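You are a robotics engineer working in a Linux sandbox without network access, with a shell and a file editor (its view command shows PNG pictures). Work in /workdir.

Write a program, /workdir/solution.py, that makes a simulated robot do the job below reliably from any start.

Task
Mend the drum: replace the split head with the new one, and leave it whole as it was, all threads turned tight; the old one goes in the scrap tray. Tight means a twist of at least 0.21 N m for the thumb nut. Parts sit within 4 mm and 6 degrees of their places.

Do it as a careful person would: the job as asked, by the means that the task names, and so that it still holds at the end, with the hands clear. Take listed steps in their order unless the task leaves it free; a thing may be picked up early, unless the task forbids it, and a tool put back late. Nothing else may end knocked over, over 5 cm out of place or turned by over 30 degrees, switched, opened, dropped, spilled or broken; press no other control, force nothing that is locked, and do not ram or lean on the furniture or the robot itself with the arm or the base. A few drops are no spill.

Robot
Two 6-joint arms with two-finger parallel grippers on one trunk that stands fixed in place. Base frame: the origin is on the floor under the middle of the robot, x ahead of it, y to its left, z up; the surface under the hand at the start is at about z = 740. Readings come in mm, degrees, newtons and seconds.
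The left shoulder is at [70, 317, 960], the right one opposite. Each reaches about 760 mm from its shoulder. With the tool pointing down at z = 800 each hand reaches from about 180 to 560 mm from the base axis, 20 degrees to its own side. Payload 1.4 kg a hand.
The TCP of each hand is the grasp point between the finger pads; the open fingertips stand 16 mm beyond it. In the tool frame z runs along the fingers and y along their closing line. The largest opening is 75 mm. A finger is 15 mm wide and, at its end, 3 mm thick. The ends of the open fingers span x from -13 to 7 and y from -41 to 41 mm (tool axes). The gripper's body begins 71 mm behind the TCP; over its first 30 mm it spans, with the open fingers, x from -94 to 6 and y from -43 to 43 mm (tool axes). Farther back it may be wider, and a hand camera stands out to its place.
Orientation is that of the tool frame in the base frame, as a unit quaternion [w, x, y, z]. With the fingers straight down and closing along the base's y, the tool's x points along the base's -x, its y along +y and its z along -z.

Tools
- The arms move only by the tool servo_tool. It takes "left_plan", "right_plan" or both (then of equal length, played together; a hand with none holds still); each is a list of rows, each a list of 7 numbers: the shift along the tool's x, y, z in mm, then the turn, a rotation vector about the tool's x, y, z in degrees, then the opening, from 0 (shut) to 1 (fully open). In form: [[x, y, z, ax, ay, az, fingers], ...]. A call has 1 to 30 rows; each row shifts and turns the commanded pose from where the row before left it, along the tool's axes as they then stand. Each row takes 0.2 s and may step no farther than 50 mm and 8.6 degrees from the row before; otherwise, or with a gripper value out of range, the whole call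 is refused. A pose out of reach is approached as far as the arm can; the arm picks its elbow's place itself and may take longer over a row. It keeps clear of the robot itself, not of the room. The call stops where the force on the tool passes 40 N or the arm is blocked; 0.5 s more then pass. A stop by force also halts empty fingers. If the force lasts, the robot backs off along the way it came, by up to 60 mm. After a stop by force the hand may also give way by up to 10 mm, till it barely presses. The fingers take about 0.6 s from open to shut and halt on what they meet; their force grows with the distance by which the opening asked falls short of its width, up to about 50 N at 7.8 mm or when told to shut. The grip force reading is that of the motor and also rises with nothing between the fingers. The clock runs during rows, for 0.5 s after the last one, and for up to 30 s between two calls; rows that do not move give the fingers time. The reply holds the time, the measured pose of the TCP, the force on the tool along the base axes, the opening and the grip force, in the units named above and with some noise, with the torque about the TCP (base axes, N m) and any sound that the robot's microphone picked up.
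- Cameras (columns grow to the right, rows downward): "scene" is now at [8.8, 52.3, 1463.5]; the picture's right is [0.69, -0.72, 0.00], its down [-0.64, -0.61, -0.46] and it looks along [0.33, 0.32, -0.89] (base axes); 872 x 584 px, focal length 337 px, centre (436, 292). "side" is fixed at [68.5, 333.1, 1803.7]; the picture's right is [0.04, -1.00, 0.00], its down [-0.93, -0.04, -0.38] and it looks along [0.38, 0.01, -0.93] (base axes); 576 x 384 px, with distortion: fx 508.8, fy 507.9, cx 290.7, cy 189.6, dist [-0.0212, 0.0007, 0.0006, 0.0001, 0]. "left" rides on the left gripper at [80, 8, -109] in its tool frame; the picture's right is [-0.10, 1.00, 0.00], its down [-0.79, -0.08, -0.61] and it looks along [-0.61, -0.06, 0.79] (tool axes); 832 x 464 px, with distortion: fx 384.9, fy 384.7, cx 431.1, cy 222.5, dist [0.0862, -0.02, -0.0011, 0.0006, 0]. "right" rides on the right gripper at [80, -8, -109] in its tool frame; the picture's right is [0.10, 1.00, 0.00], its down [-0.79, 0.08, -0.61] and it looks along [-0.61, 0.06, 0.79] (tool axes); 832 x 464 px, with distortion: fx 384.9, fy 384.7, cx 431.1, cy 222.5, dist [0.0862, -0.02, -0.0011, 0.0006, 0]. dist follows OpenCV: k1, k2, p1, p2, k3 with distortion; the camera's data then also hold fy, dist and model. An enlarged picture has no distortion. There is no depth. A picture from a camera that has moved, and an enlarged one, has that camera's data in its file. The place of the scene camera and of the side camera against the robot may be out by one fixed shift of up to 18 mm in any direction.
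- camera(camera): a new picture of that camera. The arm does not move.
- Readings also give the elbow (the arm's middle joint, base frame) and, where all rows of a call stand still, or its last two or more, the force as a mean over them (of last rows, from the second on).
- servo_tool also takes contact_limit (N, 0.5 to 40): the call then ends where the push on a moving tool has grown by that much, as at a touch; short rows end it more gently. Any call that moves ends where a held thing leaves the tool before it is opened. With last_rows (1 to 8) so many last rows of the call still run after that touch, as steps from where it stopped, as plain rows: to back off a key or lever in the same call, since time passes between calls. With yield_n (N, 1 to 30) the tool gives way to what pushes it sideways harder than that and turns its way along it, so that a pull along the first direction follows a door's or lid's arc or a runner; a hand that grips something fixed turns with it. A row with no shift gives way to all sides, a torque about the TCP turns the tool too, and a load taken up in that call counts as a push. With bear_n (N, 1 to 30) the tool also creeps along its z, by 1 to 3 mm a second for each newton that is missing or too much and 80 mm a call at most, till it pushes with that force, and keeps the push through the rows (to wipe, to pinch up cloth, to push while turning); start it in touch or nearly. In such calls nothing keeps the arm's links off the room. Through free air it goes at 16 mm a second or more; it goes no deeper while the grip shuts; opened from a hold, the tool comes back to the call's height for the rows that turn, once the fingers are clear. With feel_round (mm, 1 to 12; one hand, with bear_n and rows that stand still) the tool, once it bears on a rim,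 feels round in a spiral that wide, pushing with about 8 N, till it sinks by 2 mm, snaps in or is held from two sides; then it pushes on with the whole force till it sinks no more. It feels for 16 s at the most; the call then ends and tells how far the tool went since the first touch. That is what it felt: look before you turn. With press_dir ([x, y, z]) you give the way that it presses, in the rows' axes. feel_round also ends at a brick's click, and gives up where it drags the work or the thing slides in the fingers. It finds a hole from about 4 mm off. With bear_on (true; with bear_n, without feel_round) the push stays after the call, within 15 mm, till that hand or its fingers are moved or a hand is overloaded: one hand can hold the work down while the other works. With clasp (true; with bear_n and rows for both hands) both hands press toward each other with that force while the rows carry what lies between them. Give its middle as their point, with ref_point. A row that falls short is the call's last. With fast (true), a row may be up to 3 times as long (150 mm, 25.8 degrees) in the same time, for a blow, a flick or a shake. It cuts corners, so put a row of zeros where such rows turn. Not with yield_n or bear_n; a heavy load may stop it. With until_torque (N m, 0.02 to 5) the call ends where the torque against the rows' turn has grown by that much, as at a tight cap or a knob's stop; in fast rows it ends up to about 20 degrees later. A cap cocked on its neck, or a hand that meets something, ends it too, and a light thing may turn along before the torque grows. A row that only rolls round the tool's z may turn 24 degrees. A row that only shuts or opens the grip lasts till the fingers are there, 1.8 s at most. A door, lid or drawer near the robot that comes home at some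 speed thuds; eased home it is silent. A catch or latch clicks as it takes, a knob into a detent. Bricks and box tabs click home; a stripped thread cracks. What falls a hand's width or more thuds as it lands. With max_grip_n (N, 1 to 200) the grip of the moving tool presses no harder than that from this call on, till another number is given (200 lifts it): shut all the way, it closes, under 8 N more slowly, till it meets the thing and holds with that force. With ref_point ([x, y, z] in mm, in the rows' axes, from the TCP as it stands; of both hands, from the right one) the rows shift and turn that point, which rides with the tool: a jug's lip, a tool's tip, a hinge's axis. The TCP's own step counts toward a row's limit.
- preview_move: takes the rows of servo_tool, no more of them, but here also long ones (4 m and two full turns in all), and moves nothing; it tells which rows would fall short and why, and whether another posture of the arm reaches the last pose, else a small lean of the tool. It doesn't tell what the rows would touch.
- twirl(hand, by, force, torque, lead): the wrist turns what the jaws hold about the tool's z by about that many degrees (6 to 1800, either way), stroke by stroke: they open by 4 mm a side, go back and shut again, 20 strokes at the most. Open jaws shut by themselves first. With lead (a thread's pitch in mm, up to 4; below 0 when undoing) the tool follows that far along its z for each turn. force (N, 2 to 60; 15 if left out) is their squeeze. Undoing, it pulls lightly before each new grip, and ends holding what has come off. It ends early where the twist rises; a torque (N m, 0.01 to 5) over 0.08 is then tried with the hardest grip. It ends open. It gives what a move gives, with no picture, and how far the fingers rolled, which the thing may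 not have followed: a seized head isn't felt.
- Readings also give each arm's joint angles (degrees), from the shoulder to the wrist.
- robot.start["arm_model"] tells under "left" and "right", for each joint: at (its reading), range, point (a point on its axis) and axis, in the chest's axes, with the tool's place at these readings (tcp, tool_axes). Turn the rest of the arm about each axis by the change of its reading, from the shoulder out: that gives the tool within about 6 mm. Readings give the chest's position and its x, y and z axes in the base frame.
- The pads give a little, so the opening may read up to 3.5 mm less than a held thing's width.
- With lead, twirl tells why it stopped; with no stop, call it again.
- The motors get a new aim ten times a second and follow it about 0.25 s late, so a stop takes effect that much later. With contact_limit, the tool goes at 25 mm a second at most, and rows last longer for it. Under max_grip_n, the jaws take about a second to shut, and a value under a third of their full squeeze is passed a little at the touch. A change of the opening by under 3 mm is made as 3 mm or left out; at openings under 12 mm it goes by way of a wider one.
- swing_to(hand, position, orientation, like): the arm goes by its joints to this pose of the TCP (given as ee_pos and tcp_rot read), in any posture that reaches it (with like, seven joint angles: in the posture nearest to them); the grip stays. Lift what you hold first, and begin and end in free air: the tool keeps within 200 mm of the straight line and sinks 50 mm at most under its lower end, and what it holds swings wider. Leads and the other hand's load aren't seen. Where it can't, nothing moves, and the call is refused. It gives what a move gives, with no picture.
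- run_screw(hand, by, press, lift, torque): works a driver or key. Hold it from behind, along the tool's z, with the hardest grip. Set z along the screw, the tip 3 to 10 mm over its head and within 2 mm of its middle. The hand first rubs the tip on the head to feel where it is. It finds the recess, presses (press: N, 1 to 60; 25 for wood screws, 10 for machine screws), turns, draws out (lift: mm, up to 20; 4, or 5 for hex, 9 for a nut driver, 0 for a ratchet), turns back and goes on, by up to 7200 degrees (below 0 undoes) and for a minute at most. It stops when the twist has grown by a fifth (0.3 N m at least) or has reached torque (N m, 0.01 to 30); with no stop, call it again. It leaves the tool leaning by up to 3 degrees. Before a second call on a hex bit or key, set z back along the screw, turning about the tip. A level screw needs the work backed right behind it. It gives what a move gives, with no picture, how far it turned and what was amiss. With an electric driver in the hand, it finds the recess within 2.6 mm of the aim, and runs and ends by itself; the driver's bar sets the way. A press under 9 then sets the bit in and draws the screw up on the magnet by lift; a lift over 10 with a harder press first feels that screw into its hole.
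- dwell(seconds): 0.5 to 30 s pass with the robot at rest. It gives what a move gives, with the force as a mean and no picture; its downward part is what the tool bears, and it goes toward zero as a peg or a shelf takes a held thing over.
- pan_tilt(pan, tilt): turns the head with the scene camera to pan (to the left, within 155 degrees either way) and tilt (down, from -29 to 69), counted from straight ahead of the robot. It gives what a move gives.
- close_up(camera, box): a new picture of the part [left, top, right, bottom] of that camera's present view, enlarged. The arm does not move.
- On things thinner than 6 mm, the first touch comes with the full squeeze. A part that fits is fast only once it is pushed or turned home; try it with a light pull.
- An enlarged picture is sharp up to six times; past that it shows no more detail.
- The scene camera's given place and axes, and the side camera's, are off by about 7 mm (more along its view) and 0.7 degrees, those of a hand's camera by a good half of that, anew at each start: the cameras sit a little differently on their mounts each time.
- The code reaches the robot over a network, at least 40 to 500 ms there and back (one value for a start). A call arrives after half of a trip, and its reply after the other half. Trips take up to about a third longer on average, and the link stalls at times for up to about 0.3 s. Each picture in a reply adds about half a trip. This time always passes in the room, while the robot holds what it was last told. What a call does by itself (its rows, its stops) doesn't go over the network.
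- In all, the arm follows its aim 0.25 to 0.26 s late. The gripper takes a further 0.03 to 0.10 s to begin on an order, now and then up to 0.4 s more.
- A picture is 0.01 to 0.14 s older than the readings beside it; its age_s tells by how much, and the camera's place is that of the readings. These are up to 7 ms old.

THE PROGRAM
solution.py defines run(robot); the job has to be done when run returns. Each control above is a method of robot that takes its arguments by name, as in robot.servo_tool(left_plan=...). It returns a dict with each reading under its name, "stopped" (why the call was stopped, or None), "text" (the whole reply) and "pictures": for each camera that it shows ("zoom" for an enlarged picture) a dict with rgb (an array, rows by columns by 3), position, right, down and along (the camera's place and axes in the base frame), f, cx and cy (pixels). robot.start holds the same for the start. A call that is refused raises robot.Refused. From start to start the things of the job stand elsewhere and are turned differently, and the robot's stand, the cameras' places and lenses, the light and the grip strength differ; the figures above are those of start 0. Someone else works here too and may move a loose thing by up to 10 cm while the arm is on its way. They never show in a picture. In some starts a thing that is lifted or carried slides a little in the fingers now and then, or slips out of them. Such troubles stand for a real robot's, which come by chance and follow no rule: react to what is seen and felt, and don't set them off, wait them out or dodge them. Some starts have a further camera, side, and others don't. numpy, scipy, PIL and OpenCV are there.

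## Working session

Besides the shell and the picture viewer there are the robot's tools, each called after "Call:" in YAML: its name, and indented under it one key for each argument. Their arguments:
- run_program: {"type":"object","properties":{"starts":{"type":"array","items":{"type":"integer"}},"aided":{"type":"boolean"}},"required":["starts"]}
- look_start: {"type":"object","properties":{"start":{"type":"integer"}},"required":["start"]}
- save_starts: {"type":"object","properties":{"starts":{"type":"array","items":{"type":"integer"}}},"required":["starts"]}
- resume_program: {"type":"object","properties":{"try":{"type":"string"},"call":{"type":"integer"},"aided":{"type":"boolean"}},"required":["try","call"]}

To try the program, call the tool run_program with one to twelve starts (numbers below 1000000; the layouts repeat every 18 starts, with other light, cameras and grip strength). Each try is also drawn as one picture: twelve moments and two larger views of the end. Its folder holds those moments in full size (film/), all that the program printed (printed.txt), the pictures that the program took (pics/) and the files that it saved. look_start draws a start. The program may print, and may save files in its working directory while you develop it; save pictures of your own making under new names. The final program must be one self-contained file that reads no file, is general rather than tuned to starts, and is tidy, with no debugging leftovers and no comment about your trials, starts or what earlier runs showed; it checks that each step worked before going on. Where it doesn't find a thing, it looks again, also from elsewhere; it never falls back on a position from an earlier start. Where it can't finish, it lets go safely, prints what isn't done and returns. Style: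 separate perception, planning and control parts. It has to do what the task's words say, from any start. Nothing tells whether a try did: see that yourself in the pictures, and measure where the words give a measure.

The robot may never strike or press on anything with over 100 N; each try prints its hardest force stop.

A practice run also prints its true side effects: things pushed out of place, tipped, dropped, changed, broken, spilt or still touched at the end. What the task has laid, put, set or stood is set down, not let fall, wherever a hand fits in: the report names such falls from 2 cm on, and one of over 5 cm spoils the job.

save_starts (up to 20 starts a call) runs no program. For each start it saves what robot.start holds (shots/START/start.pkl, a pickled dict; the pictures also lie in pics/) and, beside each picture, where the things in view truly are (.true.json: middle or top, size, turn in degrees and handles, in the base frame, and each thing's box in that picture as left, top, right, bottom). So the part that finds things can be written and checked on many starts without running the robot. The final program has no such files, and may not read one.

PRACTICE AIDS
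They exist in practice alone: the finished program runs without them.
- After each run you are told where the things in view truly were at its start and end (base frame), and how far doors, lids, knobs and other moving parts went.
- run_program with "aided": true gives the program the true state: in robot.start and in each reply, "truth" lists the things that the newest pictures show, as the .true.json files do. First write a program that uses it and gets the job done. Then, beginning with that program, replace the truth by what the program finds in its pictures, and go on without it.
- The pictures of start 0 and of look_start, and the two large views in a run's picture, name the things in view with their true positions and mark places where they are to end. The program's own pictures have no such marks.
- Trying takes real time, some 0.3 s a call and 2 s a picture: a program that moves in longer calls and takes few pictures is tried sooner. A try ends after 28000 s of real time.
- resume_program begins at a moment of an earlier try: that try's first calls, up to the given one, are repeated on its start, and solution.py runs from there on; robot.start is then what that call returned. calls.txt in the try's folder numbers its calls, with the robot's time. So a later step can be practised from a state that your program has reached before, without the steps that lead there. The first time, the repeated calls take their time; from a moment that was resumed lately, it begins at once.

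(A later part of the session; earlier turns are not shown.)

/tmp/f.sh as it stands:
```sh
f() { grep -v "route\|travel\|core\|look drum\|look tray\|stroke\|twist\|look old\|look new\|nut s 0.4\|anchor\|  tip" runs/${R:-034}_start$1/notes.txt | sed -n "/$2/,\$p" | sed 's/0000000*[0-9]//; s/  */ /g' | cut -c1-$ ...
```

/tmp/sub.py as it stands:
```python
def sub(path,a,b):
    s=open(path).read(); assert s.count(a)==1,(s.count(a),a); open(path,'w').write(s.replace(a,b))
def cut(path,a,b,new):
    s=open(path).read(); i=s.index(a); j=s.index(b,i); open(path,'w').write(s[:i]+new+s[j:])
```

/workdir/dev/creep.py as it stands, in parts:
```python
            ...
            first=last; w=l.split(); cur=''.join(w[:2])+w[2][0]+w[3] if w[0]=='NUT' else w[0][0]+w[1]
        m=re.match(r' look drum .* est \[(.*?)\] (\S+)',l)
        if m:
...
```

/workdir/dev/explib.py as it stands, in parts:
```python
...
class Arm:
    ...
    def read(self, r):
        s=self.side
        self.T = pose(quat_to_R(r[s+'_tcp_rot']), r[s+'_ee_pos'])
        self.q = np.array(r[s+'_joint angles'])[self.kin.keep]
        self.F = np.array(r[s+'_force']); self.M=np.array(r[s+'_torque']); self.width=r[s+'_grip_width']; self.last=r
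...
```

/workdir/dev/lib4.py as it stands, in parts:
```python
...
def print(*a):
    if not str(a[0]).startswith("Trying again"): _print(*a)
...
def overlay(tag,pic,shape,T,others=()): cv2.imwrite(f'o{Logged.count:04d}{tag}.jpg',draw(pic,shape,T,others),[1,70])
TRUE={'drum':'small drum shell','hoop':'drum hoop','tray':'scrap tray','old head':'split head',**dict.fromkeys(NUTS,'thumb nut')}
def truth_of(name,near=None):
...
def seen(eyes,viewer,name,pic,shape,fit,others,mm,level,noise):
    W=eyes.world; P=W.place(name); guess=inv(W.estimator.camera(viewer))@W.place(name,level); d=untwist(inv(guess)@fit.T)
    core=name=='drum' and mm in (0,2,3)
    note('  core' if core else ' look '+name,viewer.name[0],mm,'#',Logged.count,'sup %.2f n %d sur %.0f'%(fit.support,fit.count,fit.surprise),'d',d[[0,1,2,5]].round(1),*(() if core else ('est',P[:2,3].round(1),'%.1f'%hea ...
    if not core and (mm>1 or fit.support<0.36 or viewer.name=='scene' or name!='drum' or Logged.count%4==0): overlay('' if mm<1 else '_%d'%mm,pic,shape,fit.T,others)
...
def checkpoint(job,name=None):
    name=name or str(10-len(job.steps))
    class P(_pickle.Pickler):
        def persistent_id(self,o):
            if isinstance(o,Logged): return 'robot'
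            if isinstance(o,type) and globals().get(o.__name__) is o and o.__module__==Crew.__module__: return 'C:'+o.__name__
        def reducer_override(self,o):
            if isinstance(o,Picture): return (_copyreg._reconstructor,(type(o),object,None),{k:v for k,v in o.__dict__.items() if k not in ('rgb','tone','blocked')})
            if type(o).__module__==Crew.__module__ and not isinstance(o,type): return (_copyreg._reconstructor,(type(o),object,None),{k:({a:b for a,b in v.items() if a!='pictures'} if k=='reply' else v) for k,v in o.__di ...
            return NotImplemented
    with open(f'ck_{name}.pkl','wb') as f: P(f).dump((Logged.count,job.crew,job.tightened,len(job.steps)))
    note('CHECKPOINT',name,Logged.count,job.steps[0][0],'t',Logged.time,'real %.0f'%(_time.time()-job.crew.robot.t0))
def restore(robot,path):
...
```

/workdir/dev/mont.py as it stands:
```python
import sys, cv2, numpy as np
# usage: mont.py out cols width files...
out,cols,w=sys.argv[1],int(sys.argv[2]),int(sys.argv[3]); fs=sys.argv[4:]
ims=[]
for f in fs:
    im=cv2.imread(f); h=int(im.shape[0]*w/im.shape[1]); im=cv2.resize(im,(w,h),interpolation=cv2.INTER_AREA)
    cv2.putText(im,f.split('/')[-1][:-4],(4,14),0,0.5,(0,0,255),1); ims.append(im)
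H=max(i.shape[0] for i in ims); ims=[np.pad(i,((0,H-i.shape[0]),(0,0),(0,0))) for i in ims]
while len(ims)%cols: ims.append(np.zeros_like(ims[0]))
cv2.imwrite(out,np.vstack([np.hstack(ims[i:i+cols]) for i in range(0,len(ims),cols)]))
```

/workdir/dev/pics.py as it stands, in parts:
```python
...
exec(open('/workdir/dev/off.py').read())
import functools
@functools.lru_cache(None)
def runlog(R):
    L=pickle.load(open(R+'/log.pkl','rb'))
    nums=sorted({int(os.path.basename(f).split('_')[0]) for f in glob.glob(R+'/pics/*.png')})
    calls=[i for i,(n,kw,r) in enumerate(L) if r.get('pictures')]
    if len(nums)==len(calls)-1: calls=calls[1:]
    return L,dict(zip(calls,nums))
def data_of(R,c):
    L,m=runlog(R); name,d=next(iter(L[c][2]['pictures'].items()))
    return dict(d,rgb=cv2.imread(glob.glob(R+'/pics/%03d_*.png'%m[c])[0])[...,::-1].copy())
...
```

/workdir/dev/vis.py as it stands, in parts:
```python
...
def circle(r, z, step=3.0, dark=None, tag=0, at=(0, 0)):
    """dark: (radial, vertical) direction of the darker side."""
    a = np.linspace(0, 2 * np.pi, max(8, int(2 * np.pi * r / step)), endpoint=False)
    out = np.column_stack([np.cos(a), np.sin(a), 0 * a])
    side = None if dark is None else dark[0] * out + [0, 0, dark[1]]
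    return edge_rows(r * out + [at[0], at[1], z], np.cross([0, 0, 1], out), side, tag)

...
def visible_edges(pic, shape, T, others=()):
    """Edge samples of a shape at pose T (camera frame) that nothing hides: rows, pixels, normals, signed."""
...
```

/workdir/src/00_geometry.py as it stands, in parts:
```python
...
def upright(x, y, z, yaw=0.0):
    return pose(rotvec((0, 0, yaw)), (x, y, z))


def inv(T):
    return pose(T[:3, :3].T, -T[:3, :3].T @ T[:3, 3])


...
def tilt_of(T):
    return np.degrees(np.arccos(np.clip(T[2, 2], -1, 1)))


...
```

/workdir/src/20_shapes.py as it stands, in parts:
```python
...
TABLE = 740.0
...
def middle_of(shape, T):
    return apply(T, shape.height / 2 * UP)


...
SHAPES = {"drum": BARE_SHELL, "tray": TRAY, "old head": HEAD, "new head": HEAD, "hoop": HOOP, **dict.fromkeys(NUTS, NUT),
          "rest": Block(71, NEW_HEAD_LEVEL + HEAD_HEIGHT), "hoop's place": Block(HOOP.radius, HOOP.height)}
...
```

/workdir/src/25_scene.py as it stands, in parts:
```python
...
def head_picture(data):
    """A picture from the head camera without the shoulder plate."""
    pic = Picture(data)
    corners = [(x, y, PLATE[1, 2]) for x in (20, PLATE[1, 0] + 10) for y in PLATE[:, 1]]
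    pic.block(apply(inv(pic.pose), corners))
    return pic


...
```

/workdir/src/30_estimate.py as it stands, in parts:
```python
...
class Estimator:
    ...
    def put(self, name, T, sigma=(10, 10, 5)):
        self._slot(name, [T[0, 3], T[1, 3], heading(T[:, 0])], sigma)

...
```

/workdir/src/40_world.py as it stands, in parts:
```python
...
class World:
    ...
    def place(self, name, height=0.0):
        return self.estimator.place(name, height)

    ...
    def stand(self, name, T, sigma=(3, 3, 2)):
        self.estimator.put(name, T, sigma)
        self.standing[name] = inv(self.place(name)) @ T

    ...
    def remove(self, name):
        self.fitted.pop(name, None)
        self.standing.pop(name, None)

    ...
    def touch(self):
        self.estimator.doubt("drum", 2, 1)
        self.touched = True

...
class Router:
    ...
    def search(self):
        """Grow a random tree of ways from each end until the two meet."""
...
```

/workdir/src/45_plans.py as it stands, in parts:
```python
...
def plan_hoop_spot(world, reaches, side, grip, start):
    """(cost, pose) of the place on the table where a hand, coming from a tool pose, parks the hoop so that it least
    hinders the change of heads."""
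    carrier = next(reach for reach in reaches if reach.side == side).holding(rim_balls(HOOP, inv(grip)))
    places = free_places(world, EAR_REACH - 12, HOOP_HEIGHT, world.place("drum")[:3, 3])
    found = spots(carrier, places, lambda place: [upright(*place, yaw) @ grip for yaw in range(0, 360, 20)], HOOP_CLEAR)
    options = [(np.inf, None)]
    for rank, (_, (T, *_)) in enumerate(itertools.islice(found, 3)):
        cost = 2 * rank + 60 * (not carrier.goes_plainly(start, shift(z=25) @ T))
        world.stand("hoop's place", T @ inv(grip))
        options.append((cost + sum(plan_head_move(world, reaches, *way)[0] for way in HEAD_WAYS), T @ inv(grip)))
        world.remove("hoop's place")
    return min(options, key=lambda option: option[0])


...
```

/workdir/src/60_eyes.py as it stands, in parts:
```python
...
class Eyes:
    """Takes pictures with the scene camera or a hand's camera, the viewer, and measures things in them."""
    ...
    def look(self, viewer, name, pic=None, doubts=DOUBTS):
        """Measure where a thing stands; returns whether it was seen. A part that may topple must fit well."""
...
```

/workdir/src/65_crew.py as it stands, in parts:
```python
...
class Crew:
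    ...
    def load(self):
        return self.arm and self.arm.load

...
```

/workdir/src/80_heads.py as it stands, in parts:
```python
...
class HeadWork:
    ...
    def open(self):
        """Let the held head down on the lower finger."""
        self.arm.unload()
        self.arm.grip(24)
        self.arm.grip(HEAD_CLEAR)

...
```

```bash
cd /workdir && ls runs/036_start132/o0459* runs/036_start135/o0469* runs/036_start138/o0515* runs/036_start140/o0507*; python3 dev/mont.py view/a.png 2 800 runs/036_start132/o0459x.jpg runs/036_start135/o0469x.jpg runs/036_start138/o0515x.jpg runs/036_start140/o0507x.jpg; ls runs/036_start132/pics | head -3; sed -n '/^def visible_edges/,$p' src/10_edges.py
```

```text
runs/036_start132/o0459x.jpg
runs/036_start135/o0469x.jpg
runs/036_start138/o0515x.jpg
runs/036_start140/o0507x.jpg
000_left.json
000_left.png
000_right.json
def visible_edges(pic, shape, T, others=()):
    """Unhidden edge samples of a shape at T; others are (shape, pose) in the way, all in the camera's frame."""
    eye = inv(T)[:3, 3]
    rows = shape.edges(eye)
    P = apply(T, rows[:, :3])
    rows = rows[pic.free(pic.project(P)) & (P[:, 2] > 25)]
    rows = rows[~shape.hides(rows[:, :3], eye)]
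    for other, at in others:
        rows = rows[~other.hides(apply(inv(at) @ T, rows[:, :3]), inv(at)[:3, 3])]
    P = apply(T, rows[:, :3])
    px = pic.project(P)
    tangent = pic.project(P + 0.1 * rows[:, 3:6] @ T[:3, :3].T) - px
    normal = tangent[:, ::-1] * [1, -1] / np.maximum(np.linalg.norm(tangent, axis=1, keepdims=True), 1e-9)
    toward_dark = ((pic.project(P + 0.1 * rows[:, 6:9] @ T[:3, :3].T) - px) * normal).sum(1)
    normal[toward_dark > 0] *= -1
    return rows, px, normal, rows[:, 6:9].any(1)


def match_edges(pic, px, normal, signed, reach):
    """For each sample the offset of the likeliest edge along its normal, and a weight from 0 to 1."""
    g = pic.edge_profile(px, normal, signed, reach + 1)
    left, mid, right = g[:, :-2], g[:, 1:-1], g[:, 2:]
    steps = np.arange(-reach, reach + 1)
    strength = np.where((mid >= left) & (mid > right) & (mid > 0.012), mid / (mid + 0.04), 0)
    best = np.argmax(strength * np.exp(-(steps / (0.9 * reach)) ** 2), axis=1)
    i = np.arange(len(px))
    a, b, c = left[i, best], mid[i, best], right[i, best]
    return steps[best] + np.clip(0.5 * (a - c) / np.minimum(a - 2 * b + c, -1e-9), -0.5, 0.5), strength[i, best]


def edge_jacobian(pic, T, points, px, normal):
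    P = apply(T, points)
    grad = np.column_stack([((pic.project(P + 0.05 * axis) - px) * normal).sum(1) / 0.05 for axis in T[:3, :3].T])
    return np.hstack([grad, np.cross(points, grad) * np.pi / 180])


class Fit:
    """A fitted pose with its information matrix and how well its edge samples were matched."""

    def __init__(self, T, info=None, hits=(), surprise=0.0):
        self.T, self.surprise = T, surprise
        self.info = np.zeros((6, 6)) if info is None else info
        self.count, self.found = len(hits), float(np.sum(hits))
        self.support = self.found / max(self.count, 1)
        self.merit = self.found / (self.count + 15) * np.exp(-surprise / 400)
        self.evidence = (self.found - 0.2 * self.count) * np.exp(-surprise / 400)

    def holds(self, least):
        """Whether enough of the shape's edges were found, and near enough to where they were expected."""
        return self.support > least and self.found > 12 and self.surprise < 40


def refine(pic, shape, T, prior, prior_info, reaches, others=()):
    """Robust Gauss-Newton fit of a pose to the picture's edges, held by a prior."""
    for reach in reaches:
        rows, px, normal, signed = visible_edges(pic, shape, T, others)
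        if len(rows) < 8:
            return Fit(T)
        offset, strength = match_edges(pic, px, normal, signed, reach)
        J = edge_jacobian(pic, T, rows[:, :3], px, normal)
        x, off = np.zeros(6), untwist(inv(prior) @ T)
        scale = max(0.8, reach / 4)
        for widen in (2.0, 1.4, 1.0, 1.0):
            w = strength / (1 + ((offset - J @ x) / (scale * widen)) ** 2) ** 2 / (1.5 * scale) ** 2
            info = J.T @ (J * w[:, None])
            x = np.linalg.solve(info + prior_info, J.T @ (w * offset) - prior_info @ off)
        T = T @ twist(x)
    hits = strength * np.exp(-((offset - J @ x) / 1.5) ** 2)
    return Fit(T, info, hits, (off + x) @ prior_info @ (off + x))


def best_shifts(pic, shape, T, radius, cell, others):
    """(score, samples, pose) for the two shifts of the shape's picture, within radius pixels, that match best."""
    rows, px, normal, signed = visible_edges(pic, shape, T, others)
    if len(rows) < 8:
        return []
    n = int(radius / cell) + 1
    maps = np.pad(pic.edge_maps(cell), ((0, 0), (n + 1, n + 1), (n + 1, n + 1)))
    way = np.rint(np.arctan2(normal[:, 1], normal[:, 0]) * 8 / np.pi).astype(int) % 16
    score = np.zeros((2 * n + 1, 2 * n + 1), np.float32)
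    for (u, v), k, one_way in zip(np.rint(px / cell).astype(int) + 1, way, signed):
        window = np.s_[v:v + 2 * n + 1, u:u + 2 * n + 1]
        score += maps[k][window] if one_way else 0.6 * np.maximum(maps[k][window], maps[k - 8][window])
    peaks = np.argwhere(score >= cv2.dilate(score, np.ones((5, 5), np.uint8)))
    peaks = peaks[np.argsort(-score[peaks[:, 0], peaks[:, 1]])[:2]]
    middle, distance = px.mean(0), np.linalg.norm(apply(T, rows[:, :3].mean(0)))
    out = []
    for v, u in peaks:
        a, b = (unit(r) for r in pic.rays([middle, middle + cell * np.array([u - n, v - n])]))
        out.append((score[v, u], len(rows), shift(*(distance * (b - a))) @ T))
    return out


def locate(pic, shape, guess, cov, others=()):
    """The pose of a shape in the camera's frame, searched as widely as the guess's covariance asks for."""
    prior_info = np.linalg.inv(cov)
    rows, px, normal, _ = visible_edges(pic, shape, guess, others)
    if len(rows) < 8:
        return Fit(guess)
    J = edge_jacobian(pic, guess, rows[:, :3], px, normal)
    spread = np.sqrt(np.percentile(((J @ cov) * J).sum(1), 90))
    fits = [refine(pic, shape, guess, guess, prior_info, reaches, others) for reaches in ((10, 7, 5, 3, 3), (4, 3, 3))]
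    if spread > 3:
        rng = np.random.default_rng(0)
        draws = rng.multivariate_normal(np.zeros(6), cov, int(np.clip(spread, 6, 30)))
        cell = int(np.clip(spread / 3, 2, 5))
        starts = []
        for x in [np.zeros(6), *draws]:
            starts += best_shifts(pic, shape, guess @ twist(x), min(3 * spread, 150), cell, others)
        starts.sort(key=lambda start: -start[0] / (start[1] + 15))
        reaches = (12, 9, 6, 4, 3, 3) if cell > 3 else (6, 4, 3, 3)
        fits += [refine(pic, shape, T, guess, prior_info, reaches, others) for _, _, T in starts[:6]]
    best = max(fits, key=lambda fit: fit.evidence)
    if cov[5, 5] > 20:
        moved, most = guess @ shift(*(inv(guess) @ best.T)[:2, 3]), min(np.sqrt(cov[5, 5]) // 2, 8)
        fits += [refine(pic, shape, moved @ turn(z=5 * k), guess, prior_info, (10, 7, 5, 3), others)
                 for k in np.arange(-most, most + 1)]
        best = max(fits, key=lambda fit: fit.evidence)
    return refine(pic, shape, best.T, guess, prior_info, (4, 3, 3), others)


def locate_held(pic, shape, guess, sigma, others=()):
    """Like locate, for a thing that has mostly stayed as it was but may have slid or turned by much more,
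    except in the ways with a sigma under 1, in which it is held."""
    best, sigma = None, np.array(sigma)
    for scale in (0.35, 1.0, 3.0):
        fit = locate(pic, shape, guess, np.diag(np.square(sigma * np.where(sigma < 1, min(scale, 1), scale))), others)
        if best is None or fit.evidence > best.evidence + 0.25 * abs(best.evidence):
            best = fit
        if scale >= 1 and best.support > 0.4:
            break
    return best


def best_spin(pic, shape, fit, sigma, others=()):
    """The best of a fit and of those that start from it with a turn about the shape's axis, which only small parts show."""
    starts = [fit.T @ turn(z=spin) for spin in np.arange(-10, 11, 2.5)]
    fits = [refine(pic, shape, T, T, np.diag(1 / np.square(sigma)), (6, 4, 3, 3), others) for T in starts]
    return max([fit, *fits], key=lambda fit: fit.evidence)
```

View /workdir/view/a.png

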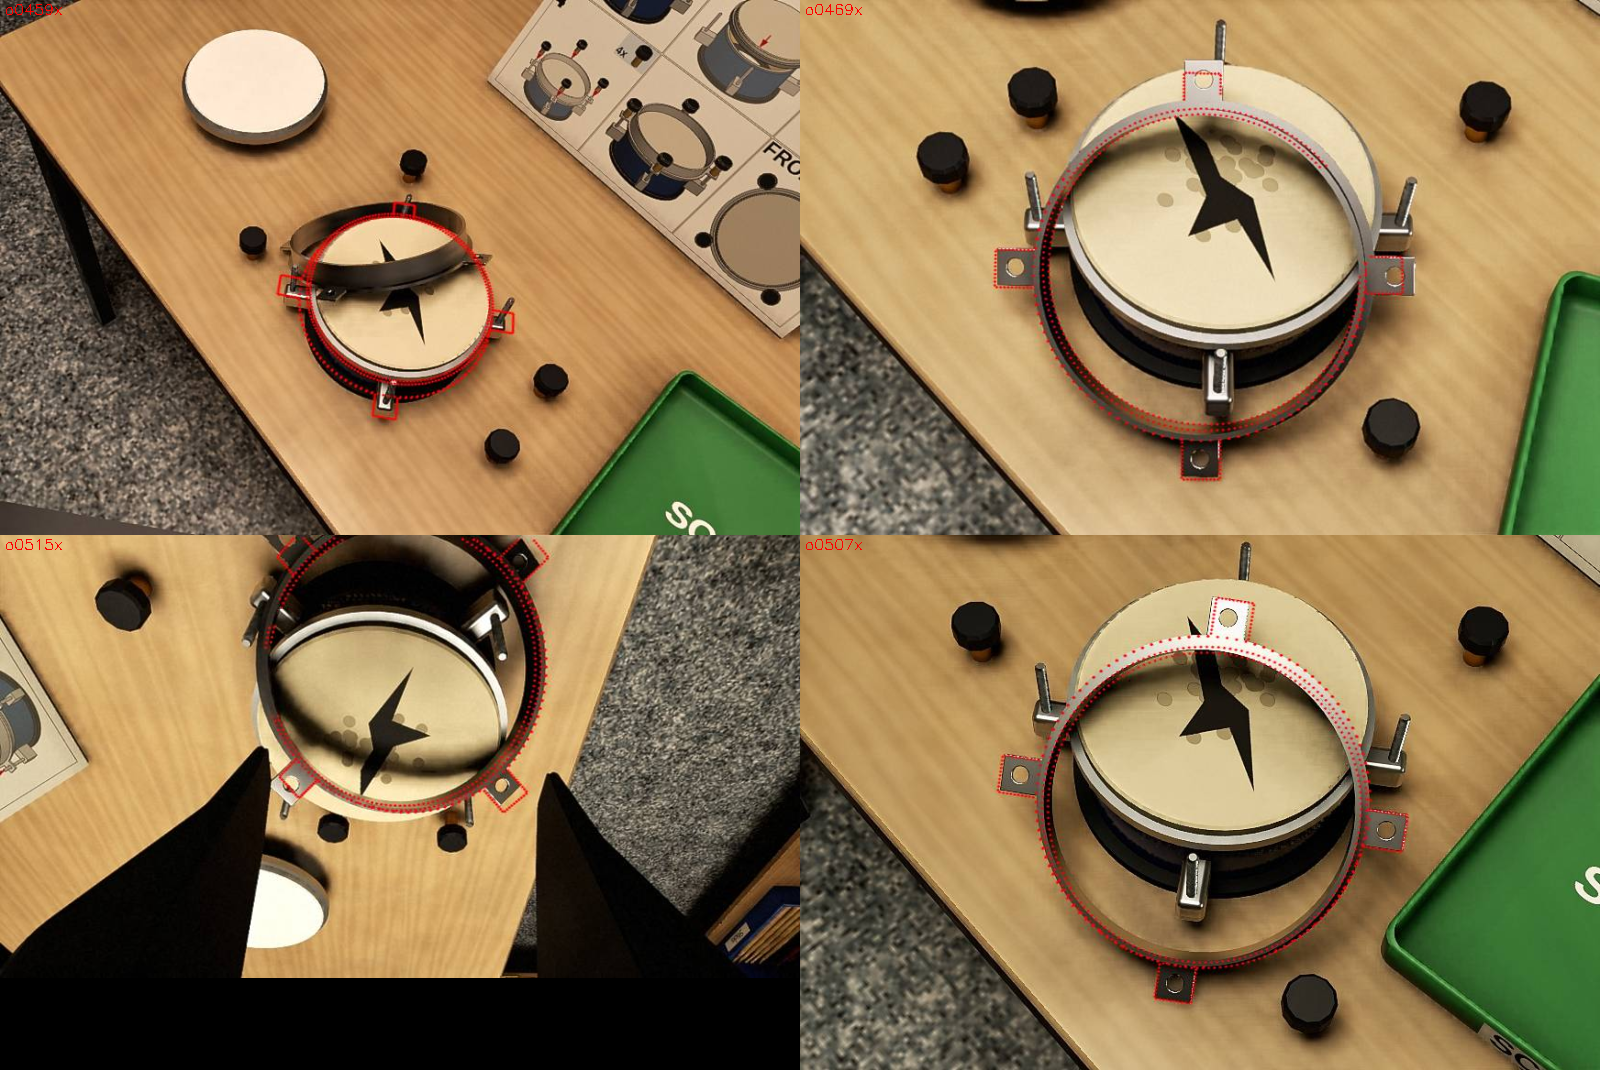

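```bash
cd /workdir && python3 - <<'EOF'
import pickle,glob,json
L=pickle.load(open('runs/036_start133/log.pkl','rb'))
seen={}
for n,kw,r in L:
    t=r.get('truth')
    if t:
        for x in (t['things'] if isinstance(t,dict) else t): seen[x['name']]=x
for k in ('head rest','new head','drum hoop'): print(seen.get(k))
EOF
ls runs/036_start133/pics | tail -3; cat runs/036_start133/pics/$(ls runs/036_start133/pics | grep json | tail -1) | cut -c1-400; . /tmp/f.sh; export R=036; for s in 133 134 139 141 142 143; do f $s "DROP new" 100 140 | grep "DROP\|fallen new\|^HEAD" | head -4| cut -c1-130; done; sed -n '/^def head_picture/,/^def /p' src/25_scene.py | head -20; sed -n '7,90p' src/10_edges.py; ls dev | tr '\n' ' '
```

```text
{'name': 'head rest', 'centre': [754.0, 116.0, 762.0], 'size': [100.0, 100.0, 45.0], 'yaw': -96.0, 'tilt': 0, 'foot_top_z': [740.0, 785.0]}
{'name': 'new head', 'centre': [796.0, 78.0, 773.0], 'size': [169.0, 169.0, 16.0], 'yaw': -96.0, 'tilt': 17, 'foot_top_z': [729.0, 816.0]}
{'name': 'drum hoop', 'centre': [350.0, -542.0, 752.0], 'size': [178.0, 178.0, 24.0], 'yaw': -136.0, 'tilt': 0, 'foot_top_z': [740.0, 764.0]}
683_zoom.png
684_zoom.json
684_zoom.png
{"position": [53.3, 17.9, 1492.2], "right": [0.1768, -0.9842, 0.0], "down": [-0.6848, -0.123, -0.7183], "along": [0.707, 0.127, -0.6957], "f": 2329.9, "cx": 309.3, "cy": 303.0, "age_s": 0.092}
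DROP new head [-1.99 5.22 10.45]
 fallen new head # 627 sup 0.48 n 317 sur 0 est [801.2 77.3 772.2] tilt 17 toward -50 true [796, 78, 773] -96 17
 fallen new head # 628 sup 0.42 n 317 sur 0 est [800.8 77.3 772.6] tilt 17 toward -50 true [796, 78, 773] -96 17
DROP new head [-9.36 7.31 -0.79]
 fallen new head # 609 sup 0.64 n 335 sur 5 est [660.3 89.8 782.7] tilt 0 toward -35 true [665, 87, 779] -155 0
 fallen new head # 610 sup 0.54 n 333 sur 0 est [662.9 90.5 779.8] tilt 0 toward 20 true [665, 87, 779] -155 0
DROP new head [ 3.76 -1.77 -1.24]
 fallen new head # 629 sup 0.48 n 320 sur 1 est [755.9 152.2 782.1] tilt 15 toward -48 true [768, 155, 772] -141 17
 fallen new head # 630 sup 0.45 n 320 sur 1 est [754.4 151.9 783.5] tilt 15 toward -47 true [768, 155, 772] -141 17
DROP new head [ -2.81 -10.78 -1.8 ]
 fallen new head # 680 sup 0.60 n 323 sur 0 est [672.2 45.2 775.2] tilt 18 toward -82 true [684, 44, 773] -148 17
 fallen new head # 681 sup 0.52 n 324 sur 0 est [674. 45.4 773.4] tilt 17 toward -82 true [684, 44, 773] -148 17
DROP new head [-1.1 9.97 -7.41]
 fallen new head # 624 sup 0.58 n 331 sur 0 est [706.9 157.4 779.6] tilt 0 toward 50 true [709, 159, 779] -159 0
 fallen new head # 625 sup 0.52 n 331 sur 1 est [707.3 157.5 779.3] tilt 0 toward 51 true [709, 159, 779] -159 0
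HEAD rest left -90 -57 10 -69 14 t 1133.5
DROP new head [-8.05 -5.08 8.58]
 fallen new head # 604 sup 0.61 n 353 sur 1 est [656.9 -2.9 778.1] tilt 17 toward -120 true [671, -4, 773] -105 17
 fallen new head # 605 sup 0.55 n 353 sur 1 est [657.3 -2.8 777.9] tilt 17 toward -119 true [671, -4, 773] -105 17
def head_picture(data):
    """A picture from the head camera without the shoulder plate."""
    pic = Picture(data)
    corners = [(x, y, PLATE[1, 2]) for x in (20, PLATE[1, 0] + 10) for y in PLATE[:, 1]]
    pic.block(apply(inv(pic.pose), corners))
    return pic


def glare_box(pic):
class Picture:
    """One camera picture with its lens, prepared for edge searches."""

    def __init__(self, data):
        self.rgb = np.asarray(data["rgb"])
        self.h, self.w = self.rgb.shape[:2]
        self.f = np.array([data["f"], data.get("fy", data["f"])], float)
        self.c = np.array([data["cx"], data["cy"]], float) - 0.5
        self.dist = np.array(data.get("dist", np.zeros(5)), float)
        self.pose = pose(ortho(np.column_stack([data["right"], data["down"], data["along"]])), data["position"])
        self.tone = cv2.GaussianBlur(np.log(self.rgb.astype(np.float32) + 40), (0, 0), 0.8)
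        self.blocked = np.zeros((self.h, self.w), np.uint8)
        self._maps = {}

    def project(self, P):
        z = np.maximum(P[..., 2], 1.0)
        x, y = np.clip(P[..., 0] / z, -9, 9), np.clip(P[..., 1] / z, -9, 9)
        k1, k2, p1, p2 = self.dist[:4]
        r2 = np.minimum(x * x + y * y, 2.0)
        k = 1 + k1 * r2 + k2 * r2 * r2
        u = x * k + 2 * p1 * x * y + p2 * (r2 + 2 * x * x)
        v = y * k + 2 * p2 * x * y + p1 * (r2 + 2 * y * y)
        return np.stack([u, v], -1) * self.f + self.c

    def rays(self, px):
        K = np.array([[self.f[0], 0, self.c[0]], [0, self.f[1], self.c[1]], [0, 0, 1]])
        xy = cv2.undistortPoints(np.asarray(px, float).reshape(-1, 1, 2), K, self.dist)[:, 0]
        return np.column_stack([xy, np.ones(len(xy))])

    def block(self, points, grow=4):
        """Exclude the convex hull of camera-frame points from all searches."""
        hull = cv2.convexHull(np.rint(self.project(points)).astype(np.int32))
        cv2.fillConvexPoly(self.blocked, hull, 1)
        cv2.polylines(self.blocked, [hull], True, 1, 2 * int(grow * self.f[0] / 385) + 1)

    def block_balls(self, centres, radii):
        for centre, radius in zip(centres, radii):
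            if centre[2] > 2 * radius:
                u, v = np.rint(self.project(centre))
                cv2.circle(self.blocked, (int(u), int(v)), int(self.f[0] * radius / centre[2]), 1, -1)

    def box_round(self, centre, radius):
        """The part of the picture to enlarge for a ball in the camera's frame."""
        half = np.clip(self.f[0] * radius / max(centre[2], 1), self.h / 11, self.h / 2 - 1)
        u, v = np.clip(self.project(centre), half, [self.w - half, self.h - half])
        return [int(u - half), int(v - half), int(u + half), int(v + half)]

    def free(self, px, margin=3):
        ok = (px > margin).all(1) & (px[:, 0] < self.w - 1 - margin) & (px[:, 1] < self.h - 1 - margin)
        i = np.rint(px[ok]).astype(int)
        ok[ok] = self.blocked[i[:, 1], i[:, 0]] == 0
        return ok

    @staticmethod
    def sample(image, px):
        px = px.astype(np.float32)
        return cv2.remap(image, px[..., 0], px[..., 1], cv2.INTER_LINEAR, borderMode=cv2.BORDER_REPLICATE)

    def edge_profile(self, px, normal, signed, reach):
        """Edge strength at whole-pixel steps along each normal; signed edges must brighten along it."""
        steps = np.arange(-reach - 1, reach + 2)
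        line = px[:, None] + steps[None, :, None] * normal[:, None]
        side = 1.5 * normal[:, None, ::-1] * [1, -1]
        tone = sum(self.sample(self.tone, line + k * side) for k in (-1, 0, 1)) / 3
        g = (tone[:, 2:] - tone[:, :-2]) / 2
        return np.where(signed[:, None], np.maximum(g.mean(-1), 0), np.sqrt((g * g).mean(-1)))

    def edge_maps(self, cell):
        """Coarse maps of edge strength, one for each of 16 directions, tolerant to shifts of one cell."""
        if cell not in self._maps:
            grey = cv2.GaussianBlur(self.tone.mean(-1), (0, 0), 0.7)
            gx, gy = cv2.Sobel(grey, cv2.CV_32F, 1, 0) / 8, cv2.Sobel(grey, cv2.CV_32F, 0, 1) / 8
            size = np.hypot(gx, gy) + 1e-6
            strength = size / (size + 0.04) * (self.blocked == 0) * (size > 0.012)
            angle = np.arctan2(gy, gx) * np.float32(8 / np.pi)
            maps = []
            for k in range(16):
                m = strength * np.maximum(1.3 - np.abs(wrap(angle - k, 16)), 0).clip(0, 1)
                m = cv2.dilate(m.astype(np.float32), np.ones((cell | 1, cell | 1), np.uint8))
                maps.append(cv2.GaussianBlur(m, (0, 0), cell / 2)[::cell, ::cell])
            self._maps[cell] = np.array(maps)
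        return self._maps[cell]


calls.py ck.py cmd.py creep.py devlib.py e1.py e10.py e11.py e12.py e2.py e3.py e4.py e5.py e6.py e7.py e8.py e9.py explib.py explib2.py h1.py helix.py kin.py lib3.py lib4.py lint.py maps.pkl mc_any.py mc_nut.py mock.py mockall.sh model0.py mont.py off.py p1.py p2.py p3.py p4.py p5.py p6.py pic.py pics.py r1.py s1.py s2.py s3.py s4.py sweeps.py t1.py t2.py t3.py t4.py t5.py t6.py t7.py t8.py t9.py t_swing.py tight.py tools.py track.py vis.py x_drop.py x_jam.py x_proof.py x_provoke.py x_release.py x_resume.py x_tip.py x_topple.py x_torque.py x_torque2.py 
```

```bash
cd /workdir && cat dev/ck.py | head -30; sed -n '/def camera/,/def put/p' src/30_estimate.py; grep -H "fallen \(hoop\|old\|new\)" runs/0{19,25,27,33,34}*/notes.txt | awk -F: '{c[$1]++} c[$1]<=1' | sed 's/runs.//; s/.notes.txt//; s/  */ /g' | cut -c1-130; grep -h -A40 "DROP old" runs/036*/notes.txt | grep "fitted old\|fallen old" | cut -c1-100 | head -12
```

```text
# offline access to a checkpoint: crew=load(path)
exec(open('/workdir/dev/off.py').read())
import pickle as _pickle
def load(path):
    class U(_pickle.Unpickler):
        def persistent_load(self,i): return None if i=='robot' else globals()[i[2:]]
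    return U(open(path,'rb')).load()[1]
    def camera(self, viewer, x=None):
        """True pose of a hand's camera or of the scene camera."""
        if viewer.name in self.kin:
            return self.tool(viewer.name, viewer.q, x) @ viewer.mount
        e = (self.x if x is None else x)[self.slots[viewer.name]]
        return shift(*e[:3]) @ viewer.given @ twist(e[3:])

    def _view(self, viewer, name, height):
        def seen(x):
            return inv(self.camera(viewer, x)) @ self.place(name, height, x)
        return seen, np.r_[self.slots[viewer.name], self.slots[name]]

    def expect(self, viewer, name, height, noise):
        """Pose and covariance of a thing in the frame of a camera; noise is that of the single picture."""
        seen, indices = self._view(viewer, name, height)
        H = self._jacobian(seen, self.x, indices)
        return seen(self.x), H @ self.P @ H.T + np.diag(np.square(noise))

    def observe(self, viewer, name, height, noise, fit):
        """Take in a fit that was made with expect's result as its prior."""
        seen, indices = self._view(viewer, name, height)
        x = self.x
        for _ in range(3):
            H = self._jacobian(seen, x, indices)
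            precision = np.linalg.inv(H @ self.P @ H.T + np.diag(np.square(noise)))
            gain = self.P @ H.T @ precision
            x = self.x + gain @ (untwist(inv(seen(x)) @ fit.T) + H @ (x - self.x))
        self.x = x
        self.P = self.P - gain @ H @ self.P + gain @ np.linalg.inv(fit.info + precision) @ gain.T
        self.P = (self.P + self.P.T) / 2
025_start44: fallen hoop # 525 sup 0.73 n 564 sur 0 est [651. 335.6 752. ] tilt 0 toward 15 true [654, 331, 752] -67 0
025_start58: fallen hoop # 515 sup 0.77 n 566 sur 0 est [640.1 294.8 753. ] tilt 0 toward 15 true [635, 299, 752] -61 0
025_start59: fallen hoop # 565 sup 0.76 n 565 sur 0 est [647.3 292.9 752.7] tilt 0 toward -37 true [640, 290, 752] -15 0
027_start226: fallen hoop # 561 sup 0.65 n 569 sur 0 est [ 389.5 -520.7 752.3] tilt 0 toward -52 
033_start235: fallen hoop # 566 sup 0.76 n 565 sur 0 est [649.5 340.2 753. ] tilt 0 toward 15 
034_start102: fallen hoop # 540 sup 0.72 n 566 sur 0 est [629.4 326.2 752.5] tilt 0 toward 9 true [626, 324, 752] -72 0
034_start105: fallen hoop # 438 sup 0.44 n 591 sur 2 est [405.8 -0. 820.4] tilt 16 toward -154 true [411, -5, 823] -152 12
 fitted old head 554 sup 0.52 n 360 [-0.59 -0.29  1.03  0.26  0.02  0.  ]
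 fitted old head 555 sup 0.53 n 360 [-0.66 -0.32  0.96  0.27  0.02  0.  ]
 fitted old head 542 sup 0.57 n 360 [-0.88  0.66 -0.09 -0.3   0.14 -0.  ]
 fitted old head 543 sup 0.56 n 360 [-0.89  0.7  -0.02 -0.25  0.18 -0.  ]
 fitted old head 561 sup 0.51 n 359 [-1.41  0.95  0.74 -0.15  0.12 -0.  ]
 fitted old head 562 sup 0.52 n 359 [-1.43  0.94  0.83 -0.15  0.16 -0.  ]
 fitted old head 602 sup 0.47 n 346 [ 6.72 -6.49  9.19  4.29  4.16 -0.  ]
 fitted old head 603 sup 0.57 n 338 [ 8.58 -6.64  8.74  4.57  6.34 -0.  ]
 fitted old head 614 sup 0.54 n 359 [-0.01 -0.28  0.12 -0.09  0.13 -0.  ]
 fitted old head 543 sup 0.53 n 337 [ 5.8  -6.77 12.73  4.46  6.2   0.  ]
 fitted old head 544 sup 0.53 n 337 [ 5.79 -6.73 12.8   4.48  6.21  0.  ]
 fitted old head 555 sup 0.54 n 360 [ 0.54 -0.01  0.31 -0.25  0.1  -0.  ]
```

```bash
cd /workdir && cat dev/off.py && cat > dev/fall.py <<'EOF'
# offline test of the fallen-part search on recorded pictures
import sys,re,glob,time
exec(open('/workdir/dev/ck.py').read())
import json
def data(run,n):
    f=glob.glob(f'{run}/pics/{n:03d}_*.json')[0]; d=json.load(open(f)); d['rgb']=cv2.imread(f[:-4]+'png')[...,::-1]; return d
def cases():
    for run in sorted(glob.glob('/workdir/runs/03[4-9]_*')):
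        ck=None; last=None
        for l in open(run+'/notes.txt'):
            if l.startswith('CHECKPOINT'): ck=l.split()[1]
            m=re.match(r' fallen (hoop|new head|old head) # (\d+) sup (\S+).*true \[(.*)\] (\S+) (\S+)',l)
            if not m: continue
            true=np.array(eval(m[4])); d=data(run,int(m[2]))
            if d['position'][2]<1300 or last is not None and np.linalg.norm(true-last)<8: continue
            last=true; yield run,ck,m[1],int(m[2]),true,int(m[5]),int(m[6])
def setup(run,ck,name,n):
    crew=load(f'{run}/ck_{ck}.pkl'); W=crew.world; W.just_found=set(); W.missed=[]
    if name=='new head': W.stand('rest',W.place(name))
    W.remove(name); W.remove("hoop's place"); W.touch()
    L=_pickle.load(open(run+'/log.pkl','rb'))
    def true(nm,upto):
        for _,_,r in L[upto::-1]:
            for x in (r.get('truth') or {'things':[]})['things'] if isinstance(r.get('truth'),dict) else r.get('truth') or []:
                if x['name']==nm: return x
    est=[re.search(r'# (\d+) .*est \[ *(\S+) +(\S+) *\] (\S+)',l) for l in open(run+'/notes.txt') if l.startswith(' look drum')]
    m=[m for m in est if int(m[1])<n][-1]
    W.estimator.put('drum',upright(float(m[2]),float(m[3]),TABLE,float(m[4])))
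    pic=head_picture(data(run,n)); crew.scene.given=pic.pose
    crew.eyes.look(crew.scene,'drum',pic,Eyes.DOUBTS[:2])
    t=true('split head' if name=='hoop' and ck=='2' else 'small drum shell',n)
    return crew,W,pic,W.place('drum')[:3,3]*[1,1,0]-np.array(t['centre'])*[1,1,0]
if __name__=='__main__':
  for k,(run,ck,name,n,true,yaw,tilt) in enumerate(cases()):
    if len(sys.argv)>1 and k%2!=int(sys.argv[1]): continue
    crew,W,pic,off=setup(run,ck,name,n); out=[]
    def fallen(name,pic,fit,T,camera,others): out.append((fit,T,pic,camera,others))
    def view(viewer,centre=None,radius=0):
        p=head_picture(data(run,n)); crew.scene.given=p.pose; return p
    crew.eyes.view=view; t=time.time()
    near=W.place('drum',90)[:3,3] if ck=='2' else W.place('rest',46)[:3,3] if name=='new head' else true+[15,15,0]
    ok=crew.eyes.search(crew.scene,name,near,130); fit,T,pic,camera,others=out[-1]
    e=middle_of(SHAPES[name],T)-off-true
    print(k,run[-12:],n,name[:4],'ok' if ok else 'NO','sup %.2f n %d'%(fit.support,fit.count),'err',e.round().astype(int),'tilt %.0f/%d'%(tilt_of(T),tilt),'%.0fs'%(time.time()-t),'***'*int(np.linalg.norm(e)>7),flush=True)
    img=np.ascontiguousarray(pic.rgb[...,::-1]).copy()
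    for p in visible_edges(pic,SHAPES[name],inv(camera)@T,others)[1]: cv2.circle(img,tuple(np.rint(p*16).astype(int)),12,(0,0,255),-1,cv2.LINE_AA,4)
    cv2.imwrite(f'/tmp/fall_{k}.jpg',img)
EOF
(python3 dev/fall.py 0 > /tmp/a.txt 2>&1 & python3 dev/fall.py 1 > /tmp/b.txt 2>&1; wait); sort -n /tmp/a.txt /tmp/b.txt | cut -c1-120
```

```text
import pickle,sys,glob,time,os
def note(*a): pass
exec(''.join(open(f).read() for f in sorted(glob.glob('/workdir/src/*.py'))))
np.set_printoptions(precision=1, suppress=True, linewidth=220)
START=pickle.load(open('/workdir/shots/0/start.pkl','rb'))
def maps():
    if os.path.exists('/workdir/dev/maps.pkl'): return pickle.load(open('/workdir/dev/maps.pkl','rb'))
    out={}
    for f in sorted(glob.glob('/workdir/runs/01[34]_start*/scene.pkl')):
        data,t=pickle.load(open(f,'rb'))[0]; t=t['things'] if isinstance(t,dict) else t
        pic=head_picture(data); D=find_drum(pic,pic.pose); col=Colours(pic,pic.pose,D); H=find_new_head(pic,pic.pose,col,D); Tr=find_tray(pic,pic.pose,col)
        if H is None: H=upright(686,167,771); continue
        rt=[(D,118,105),(H,100,47)]; w,l=map_table(pic,pic.pose,col,rt); b=table_outline(w)
        for d2,_ in pickle.load(open(f,'rb'))[1:]:
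            p2=head_picture(d2); w|=b&map_table(p2,p2.pose,Colours(p2,p2.pose,D),rt)[0]
        c=[x for x in t if x['name']=='drum hoop'][0]['centre']
        out[int(f.split('start')[1].split('/')[0])%18]=(D,H,Tr,w,l,np.r_[np.array(c[:2])-D[:2,3],0])
    pickle.dump(out,open('/workdir/dev/maps.pkl','wb')); return out
                                           ~~~~~~~~~^^^^^^^^^
                                           ~~~~~~~~~^^^^^^^^^
                                 ~~~~^^^^^^^^^^^^^^^
                                 ~~~~^^^^^^^^^^^^^^^
      ~~~~~~~~~~~~~~~~~~~~~~~~~~~~~~~~~~~~~~~^^^
      ~~~~~~~~~~~~~~~~~~~~~~~~~~~~~~~~~~~~~~~^^^
    f=glob.glob(f'{run}/pics/{n:03d}_*.json')[0]; d=json.load(open(f)); d['rgb']=cv2.imread(f[:-4]+'png')[...,::-1]; ret
    f=glob.glob(f'{run}/pics/{n:03d}_*.json')[0]; d=json.load(open(f)); d['rgb']=cv2.imread(f[:-4]+'png')[...,::-1]; ret
    for k,(run,ck,name,n,true,yaw,tilt) in enumerate(cases()):
    for k,(run,ck,name,n,true,yaw,tilt) in enumerate(cases()):
    true=np.array(eval(m[4])); d=data(run,int(m[2]))
    true=np.array(eval(m[4])); d=data(run,int(m[2]))
  File "/workdir/dev/fall.py", line 14, in cases
  File "/workdir/dev/fall.py", line 14, in cases
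  File "/workdir/dev/fall.py", line 34, in <module>
  File "/workdir/dev/fall.py", line 34, in <module>
  File "/workdir/dev/fall.py", line 6, in data
  File "/workdir/dev/fall.py", line 6, in data
IndexError: list index out of range
IndexError: list index out of range
Traceback (most recent call last):
Traceback (most recent call last):
```

```bash
cd /workdir && cat dev/pic.py | head -20; ls runs/036_start132/pics | wc -l; ls runs/036_start132/pics | grep png | sed -n '1,3p;100,104p' | tr '\n' ' '; ls runs/036_start132/pics | grep "^45\|^46" | tr '\n' ' '; ls runs/034_start102/pics | wc -l; df -h /workdir | tail -1
```

```text
# montage of the program's pictures at given call numbers: pic.py run out cols width calls...
import sys,glob,os,subprocess,pickle
R=sys.argv[1]; L=pickle.load(open(R+'/log.pkl','rb'))
files=sorted([f for f in glob.glob(R+'/pics/*.png')],key=lambda f:int(os.path.basename(f).split('_')[0]))
nums=sorted({int(os.path.basename(f).split('_')[0]) for f in files})
calls=[i for i,(n,kw,r) in enumerate(L) if r.get('pictures')]
if len(nums)==len(calls)-1: calls=calls[1:]
assert len(nums)==len(calls),(len(nums),len(calls))
out=[]
for c in sys.argv[5:]:
    k=min(range(len(calls)),key=lambda j:abs(calls[j]-int(c)))
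    f=glob.glob(R+'/pics/%03d_*.png'%nums[k])[0]; g='/tmp/c%d.png'%calls[k]; subprocess.run(['cp',f,g]); out.append(g)
subprocess.run(['python3','dev/mont.py',sys.argv[2],sys.argv[3],sys.argv[4]]+out)
408
000_left.png 000_right.png 000_scene.png 436_left.png 439_zoom.png 444_left.png 450_right.png 454_right.png 450_right.json 450_right.png 454_right.json 454_right.png 464_zoom.json 464_zoom.png 466_zoom.json 466_zoom.png 468_zoom.json 468_zoom.png 412
/dev/vda        252G   12G   71G  14% /
```

```bash
cd /workdir && python3 - <<'EOF'
exec(open('/tmp/sub.py').read())
sub('dev/fall.py',"def data(run,n):\n","""import functools
@functools.cache
def numbers(R):
    L=_pickle.load(open(R+'/log.pkl','rb')); nums=sorted({int(os.path.basename(f).split('_')[0]) for f in glob.glob(R+'/pics/*.png')})
    calls=[i for i,(n,kw,r) in enumerate(L) if r.get('pictures')]
    if len(nums)==len(calls)-1: calls=calls[1:]
    return dict(zip(calls,nums))
def data(run,n):
    n=numbers(run)[n]
""")
sub('dev/fall.py',"            if not m: continue\n","            if not m or int(m[2]) not in numbers(run): continue\n")
EOF
cat > dev/fall.sh <<'EOF'
cd /workdir; (python3 dev/fall.py 0 > /tmp/a.txt 2>/tmp/err.txt & python3 dev/fall.py 1 > /tmp/b.txt 2>/dev/null; wait); sort -n /tmp/a.txt /tmp/b.txt | sed 's/  */ /g; s/_start/_/' | cut -c1-100; tail -3 /tmp/err.txt
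EOF
bash dev/fall.sh
```

```text
  File "<string>", line 2181, in _measure_drum
  File "<string>", line 2153, in _measure
NameError: name 'seen' is not defined
```

```bash
cd /workdir && sed -i 's/^import json$/import json\ndef seen(*a): pass/' dev/fall.py && bash dev/fall.sh
```

```text
0 034_102 540 hoop ok sup 0.72 n 566 err [ 3 -1 1] tilt 0/0 8s 
1 034_105 438 hoop ok sup 0.44 n 591 err [-1 1 -3] tilt 16/12 12s 
2 035_120 465 hoop ok sup 0.60 n 569 err [0 1 1] tilt 4/3 12s 
3 035_121 460 hoop ok sup 0.56 n 569 err [-1 1 1] tilt 3/3 12s 
4 035_122 464 hoop ok sup 0.62 n 573 err [-1 0 1] tilt 0/0 12s 
5 035_123 449 hoop ok sup 0.58 n 569 err [-2 -1 1] tilt 4/4 12s 
6 035_125 416 hoop ok sup 0.59 n 563 err [-1 1 2] tilt 1/0 11s 
7 035_129 454 hoop ok sup 0.50 n 569 err [-7 -1 7] tilt 5/0 12s ***
8 035_130 606 hoop ok sup 0.63 n 567 err [-2 -1 0] tilt 7/7 12s 
9 035_131 406 hoop ok sup 0.56 n 573 err [-6 2 3] tilt 6/0 12s 
10 036_132 429 hoop ok sup 0.60 n 570 err [1 0 0] tilt 2/2 12s 
11 036_132 459 hoop NO sup 0.34 n 581 err [-68 -24 10] tilt 5/39 13s ***
12 036_132 502 hoop NO sup 0.24 n 575 err [-118 -34 24] tilt 2/31 10s ***
13 036_132 593 hoop NO sup 0.26 n 134 err [-86 -52 -32] tilt 6/31 10s ***
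14 036_133 466 hoop ok sup 0.56 n 569 err [-1 0 0] tilt 4/4 12s 
15 036_133 499 hoop ok sup 0.57 n 569 err [ 0 -1 1] tilt 3/3 12s 
16 036_133 627 new ok sup 0.48 n 317 err [0 0 0] tilt 17/17 7s 
17 036_134 457 hoop ok sup 0.54 n 570 err [-2 1 1] tilt 0/0 12s 
18 036_134 489 hoop ok sup 0.58 n 572 err [-1 1 0] tilt 4/4 12s 
19 036_134 609 new ok sup 0.65 n 335 err [-2 -1 4] tilt 0/0 7s 
20 036_135 468 hoop ok sup 0.46 n 588 err [ 9 -3 -17] tilt 21/34 12s ***
21 036_135 618 hoop ok sup 0.35 n 639 err [ 9 -3 -14] tilt 29/34 11s ***
22 036_136 468 hoop ok sup 0.54 n 579 err [-6 0 3] tilt 6/3 11s 
23 036_137 454 hoop ok sup 0.50 n 579 err [-7 -1 3] tilt 9/3 12s ***
24 036_137 487 hoop ok sup 0.50 n 577 err [-8 0 3] tilt 8/3 12s ***
25 036_138 476 hoop ok sup 0.54 n 577 err [-7 0 3] tilt 4/3 12s ***
26 036_138 508 hoop ok sup 0.49 n 629 err [ 6 4 -13] tilt 30/36 13s ***
27 036_139 473 hoop ok sup 0.55 n 568 err [1 0 1] tilt 3/3 12s 
28 036_139 505 hoop ok sup 0.43 n 631 err [ 5 4 -16] tilt 25/22 12s ***
29 036_139 629 new ok sup 0.49 n 319 err [ 3 0 -1] tilt 17/17 7s 
30 036_140 470 hoop ok sup 0.58 n 574 err [1 0 1] tilt 4/3 12s 
31 036_140 506 hoop ok sup 0.47 n 638 err [ 0 -2 0] tilt 35/32 12s 
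32 036_141 456 hoop ok sup 0.55 n 580 err [-6 0 3] tilt 6/0 11s ***
33 036_141 480 hoop ok sup 0.50 n 533 err [-3 1 -1] tilt 36/35 12s 
34 036_141 680 new ok sup 0.60 n 321 err [1 0 2] tilt 18/17 6s 
35 036_142 460 hoop ok sup 0.54 n 564 err [0 2 0] tilt 3/3 13s 
36 036_142 490 hoop ok sup 0.55 n 574 err [1 3 1] tilt 0/0 13s 
37 036_142 624 new ok sup 0.59 n 331 err [-1 0 2] tilt 0/0 6s 
38 036_142 691 hoop ok sup 0.65 n 567 err [1 0 0] tilt 0/0 7s 
39 036_143 386 hoop ok sup 0.62 n 574 err [0 2 1] tilt 0/0 11s 
40 036_143 417 hoop ok sup 0.55 n 576 err [0 2 1] tilt 3/3 11s 
41 036_143 604 new ok sup 0.61 n 353 err [-6 1 5] tilt 17/17 5s ***
```

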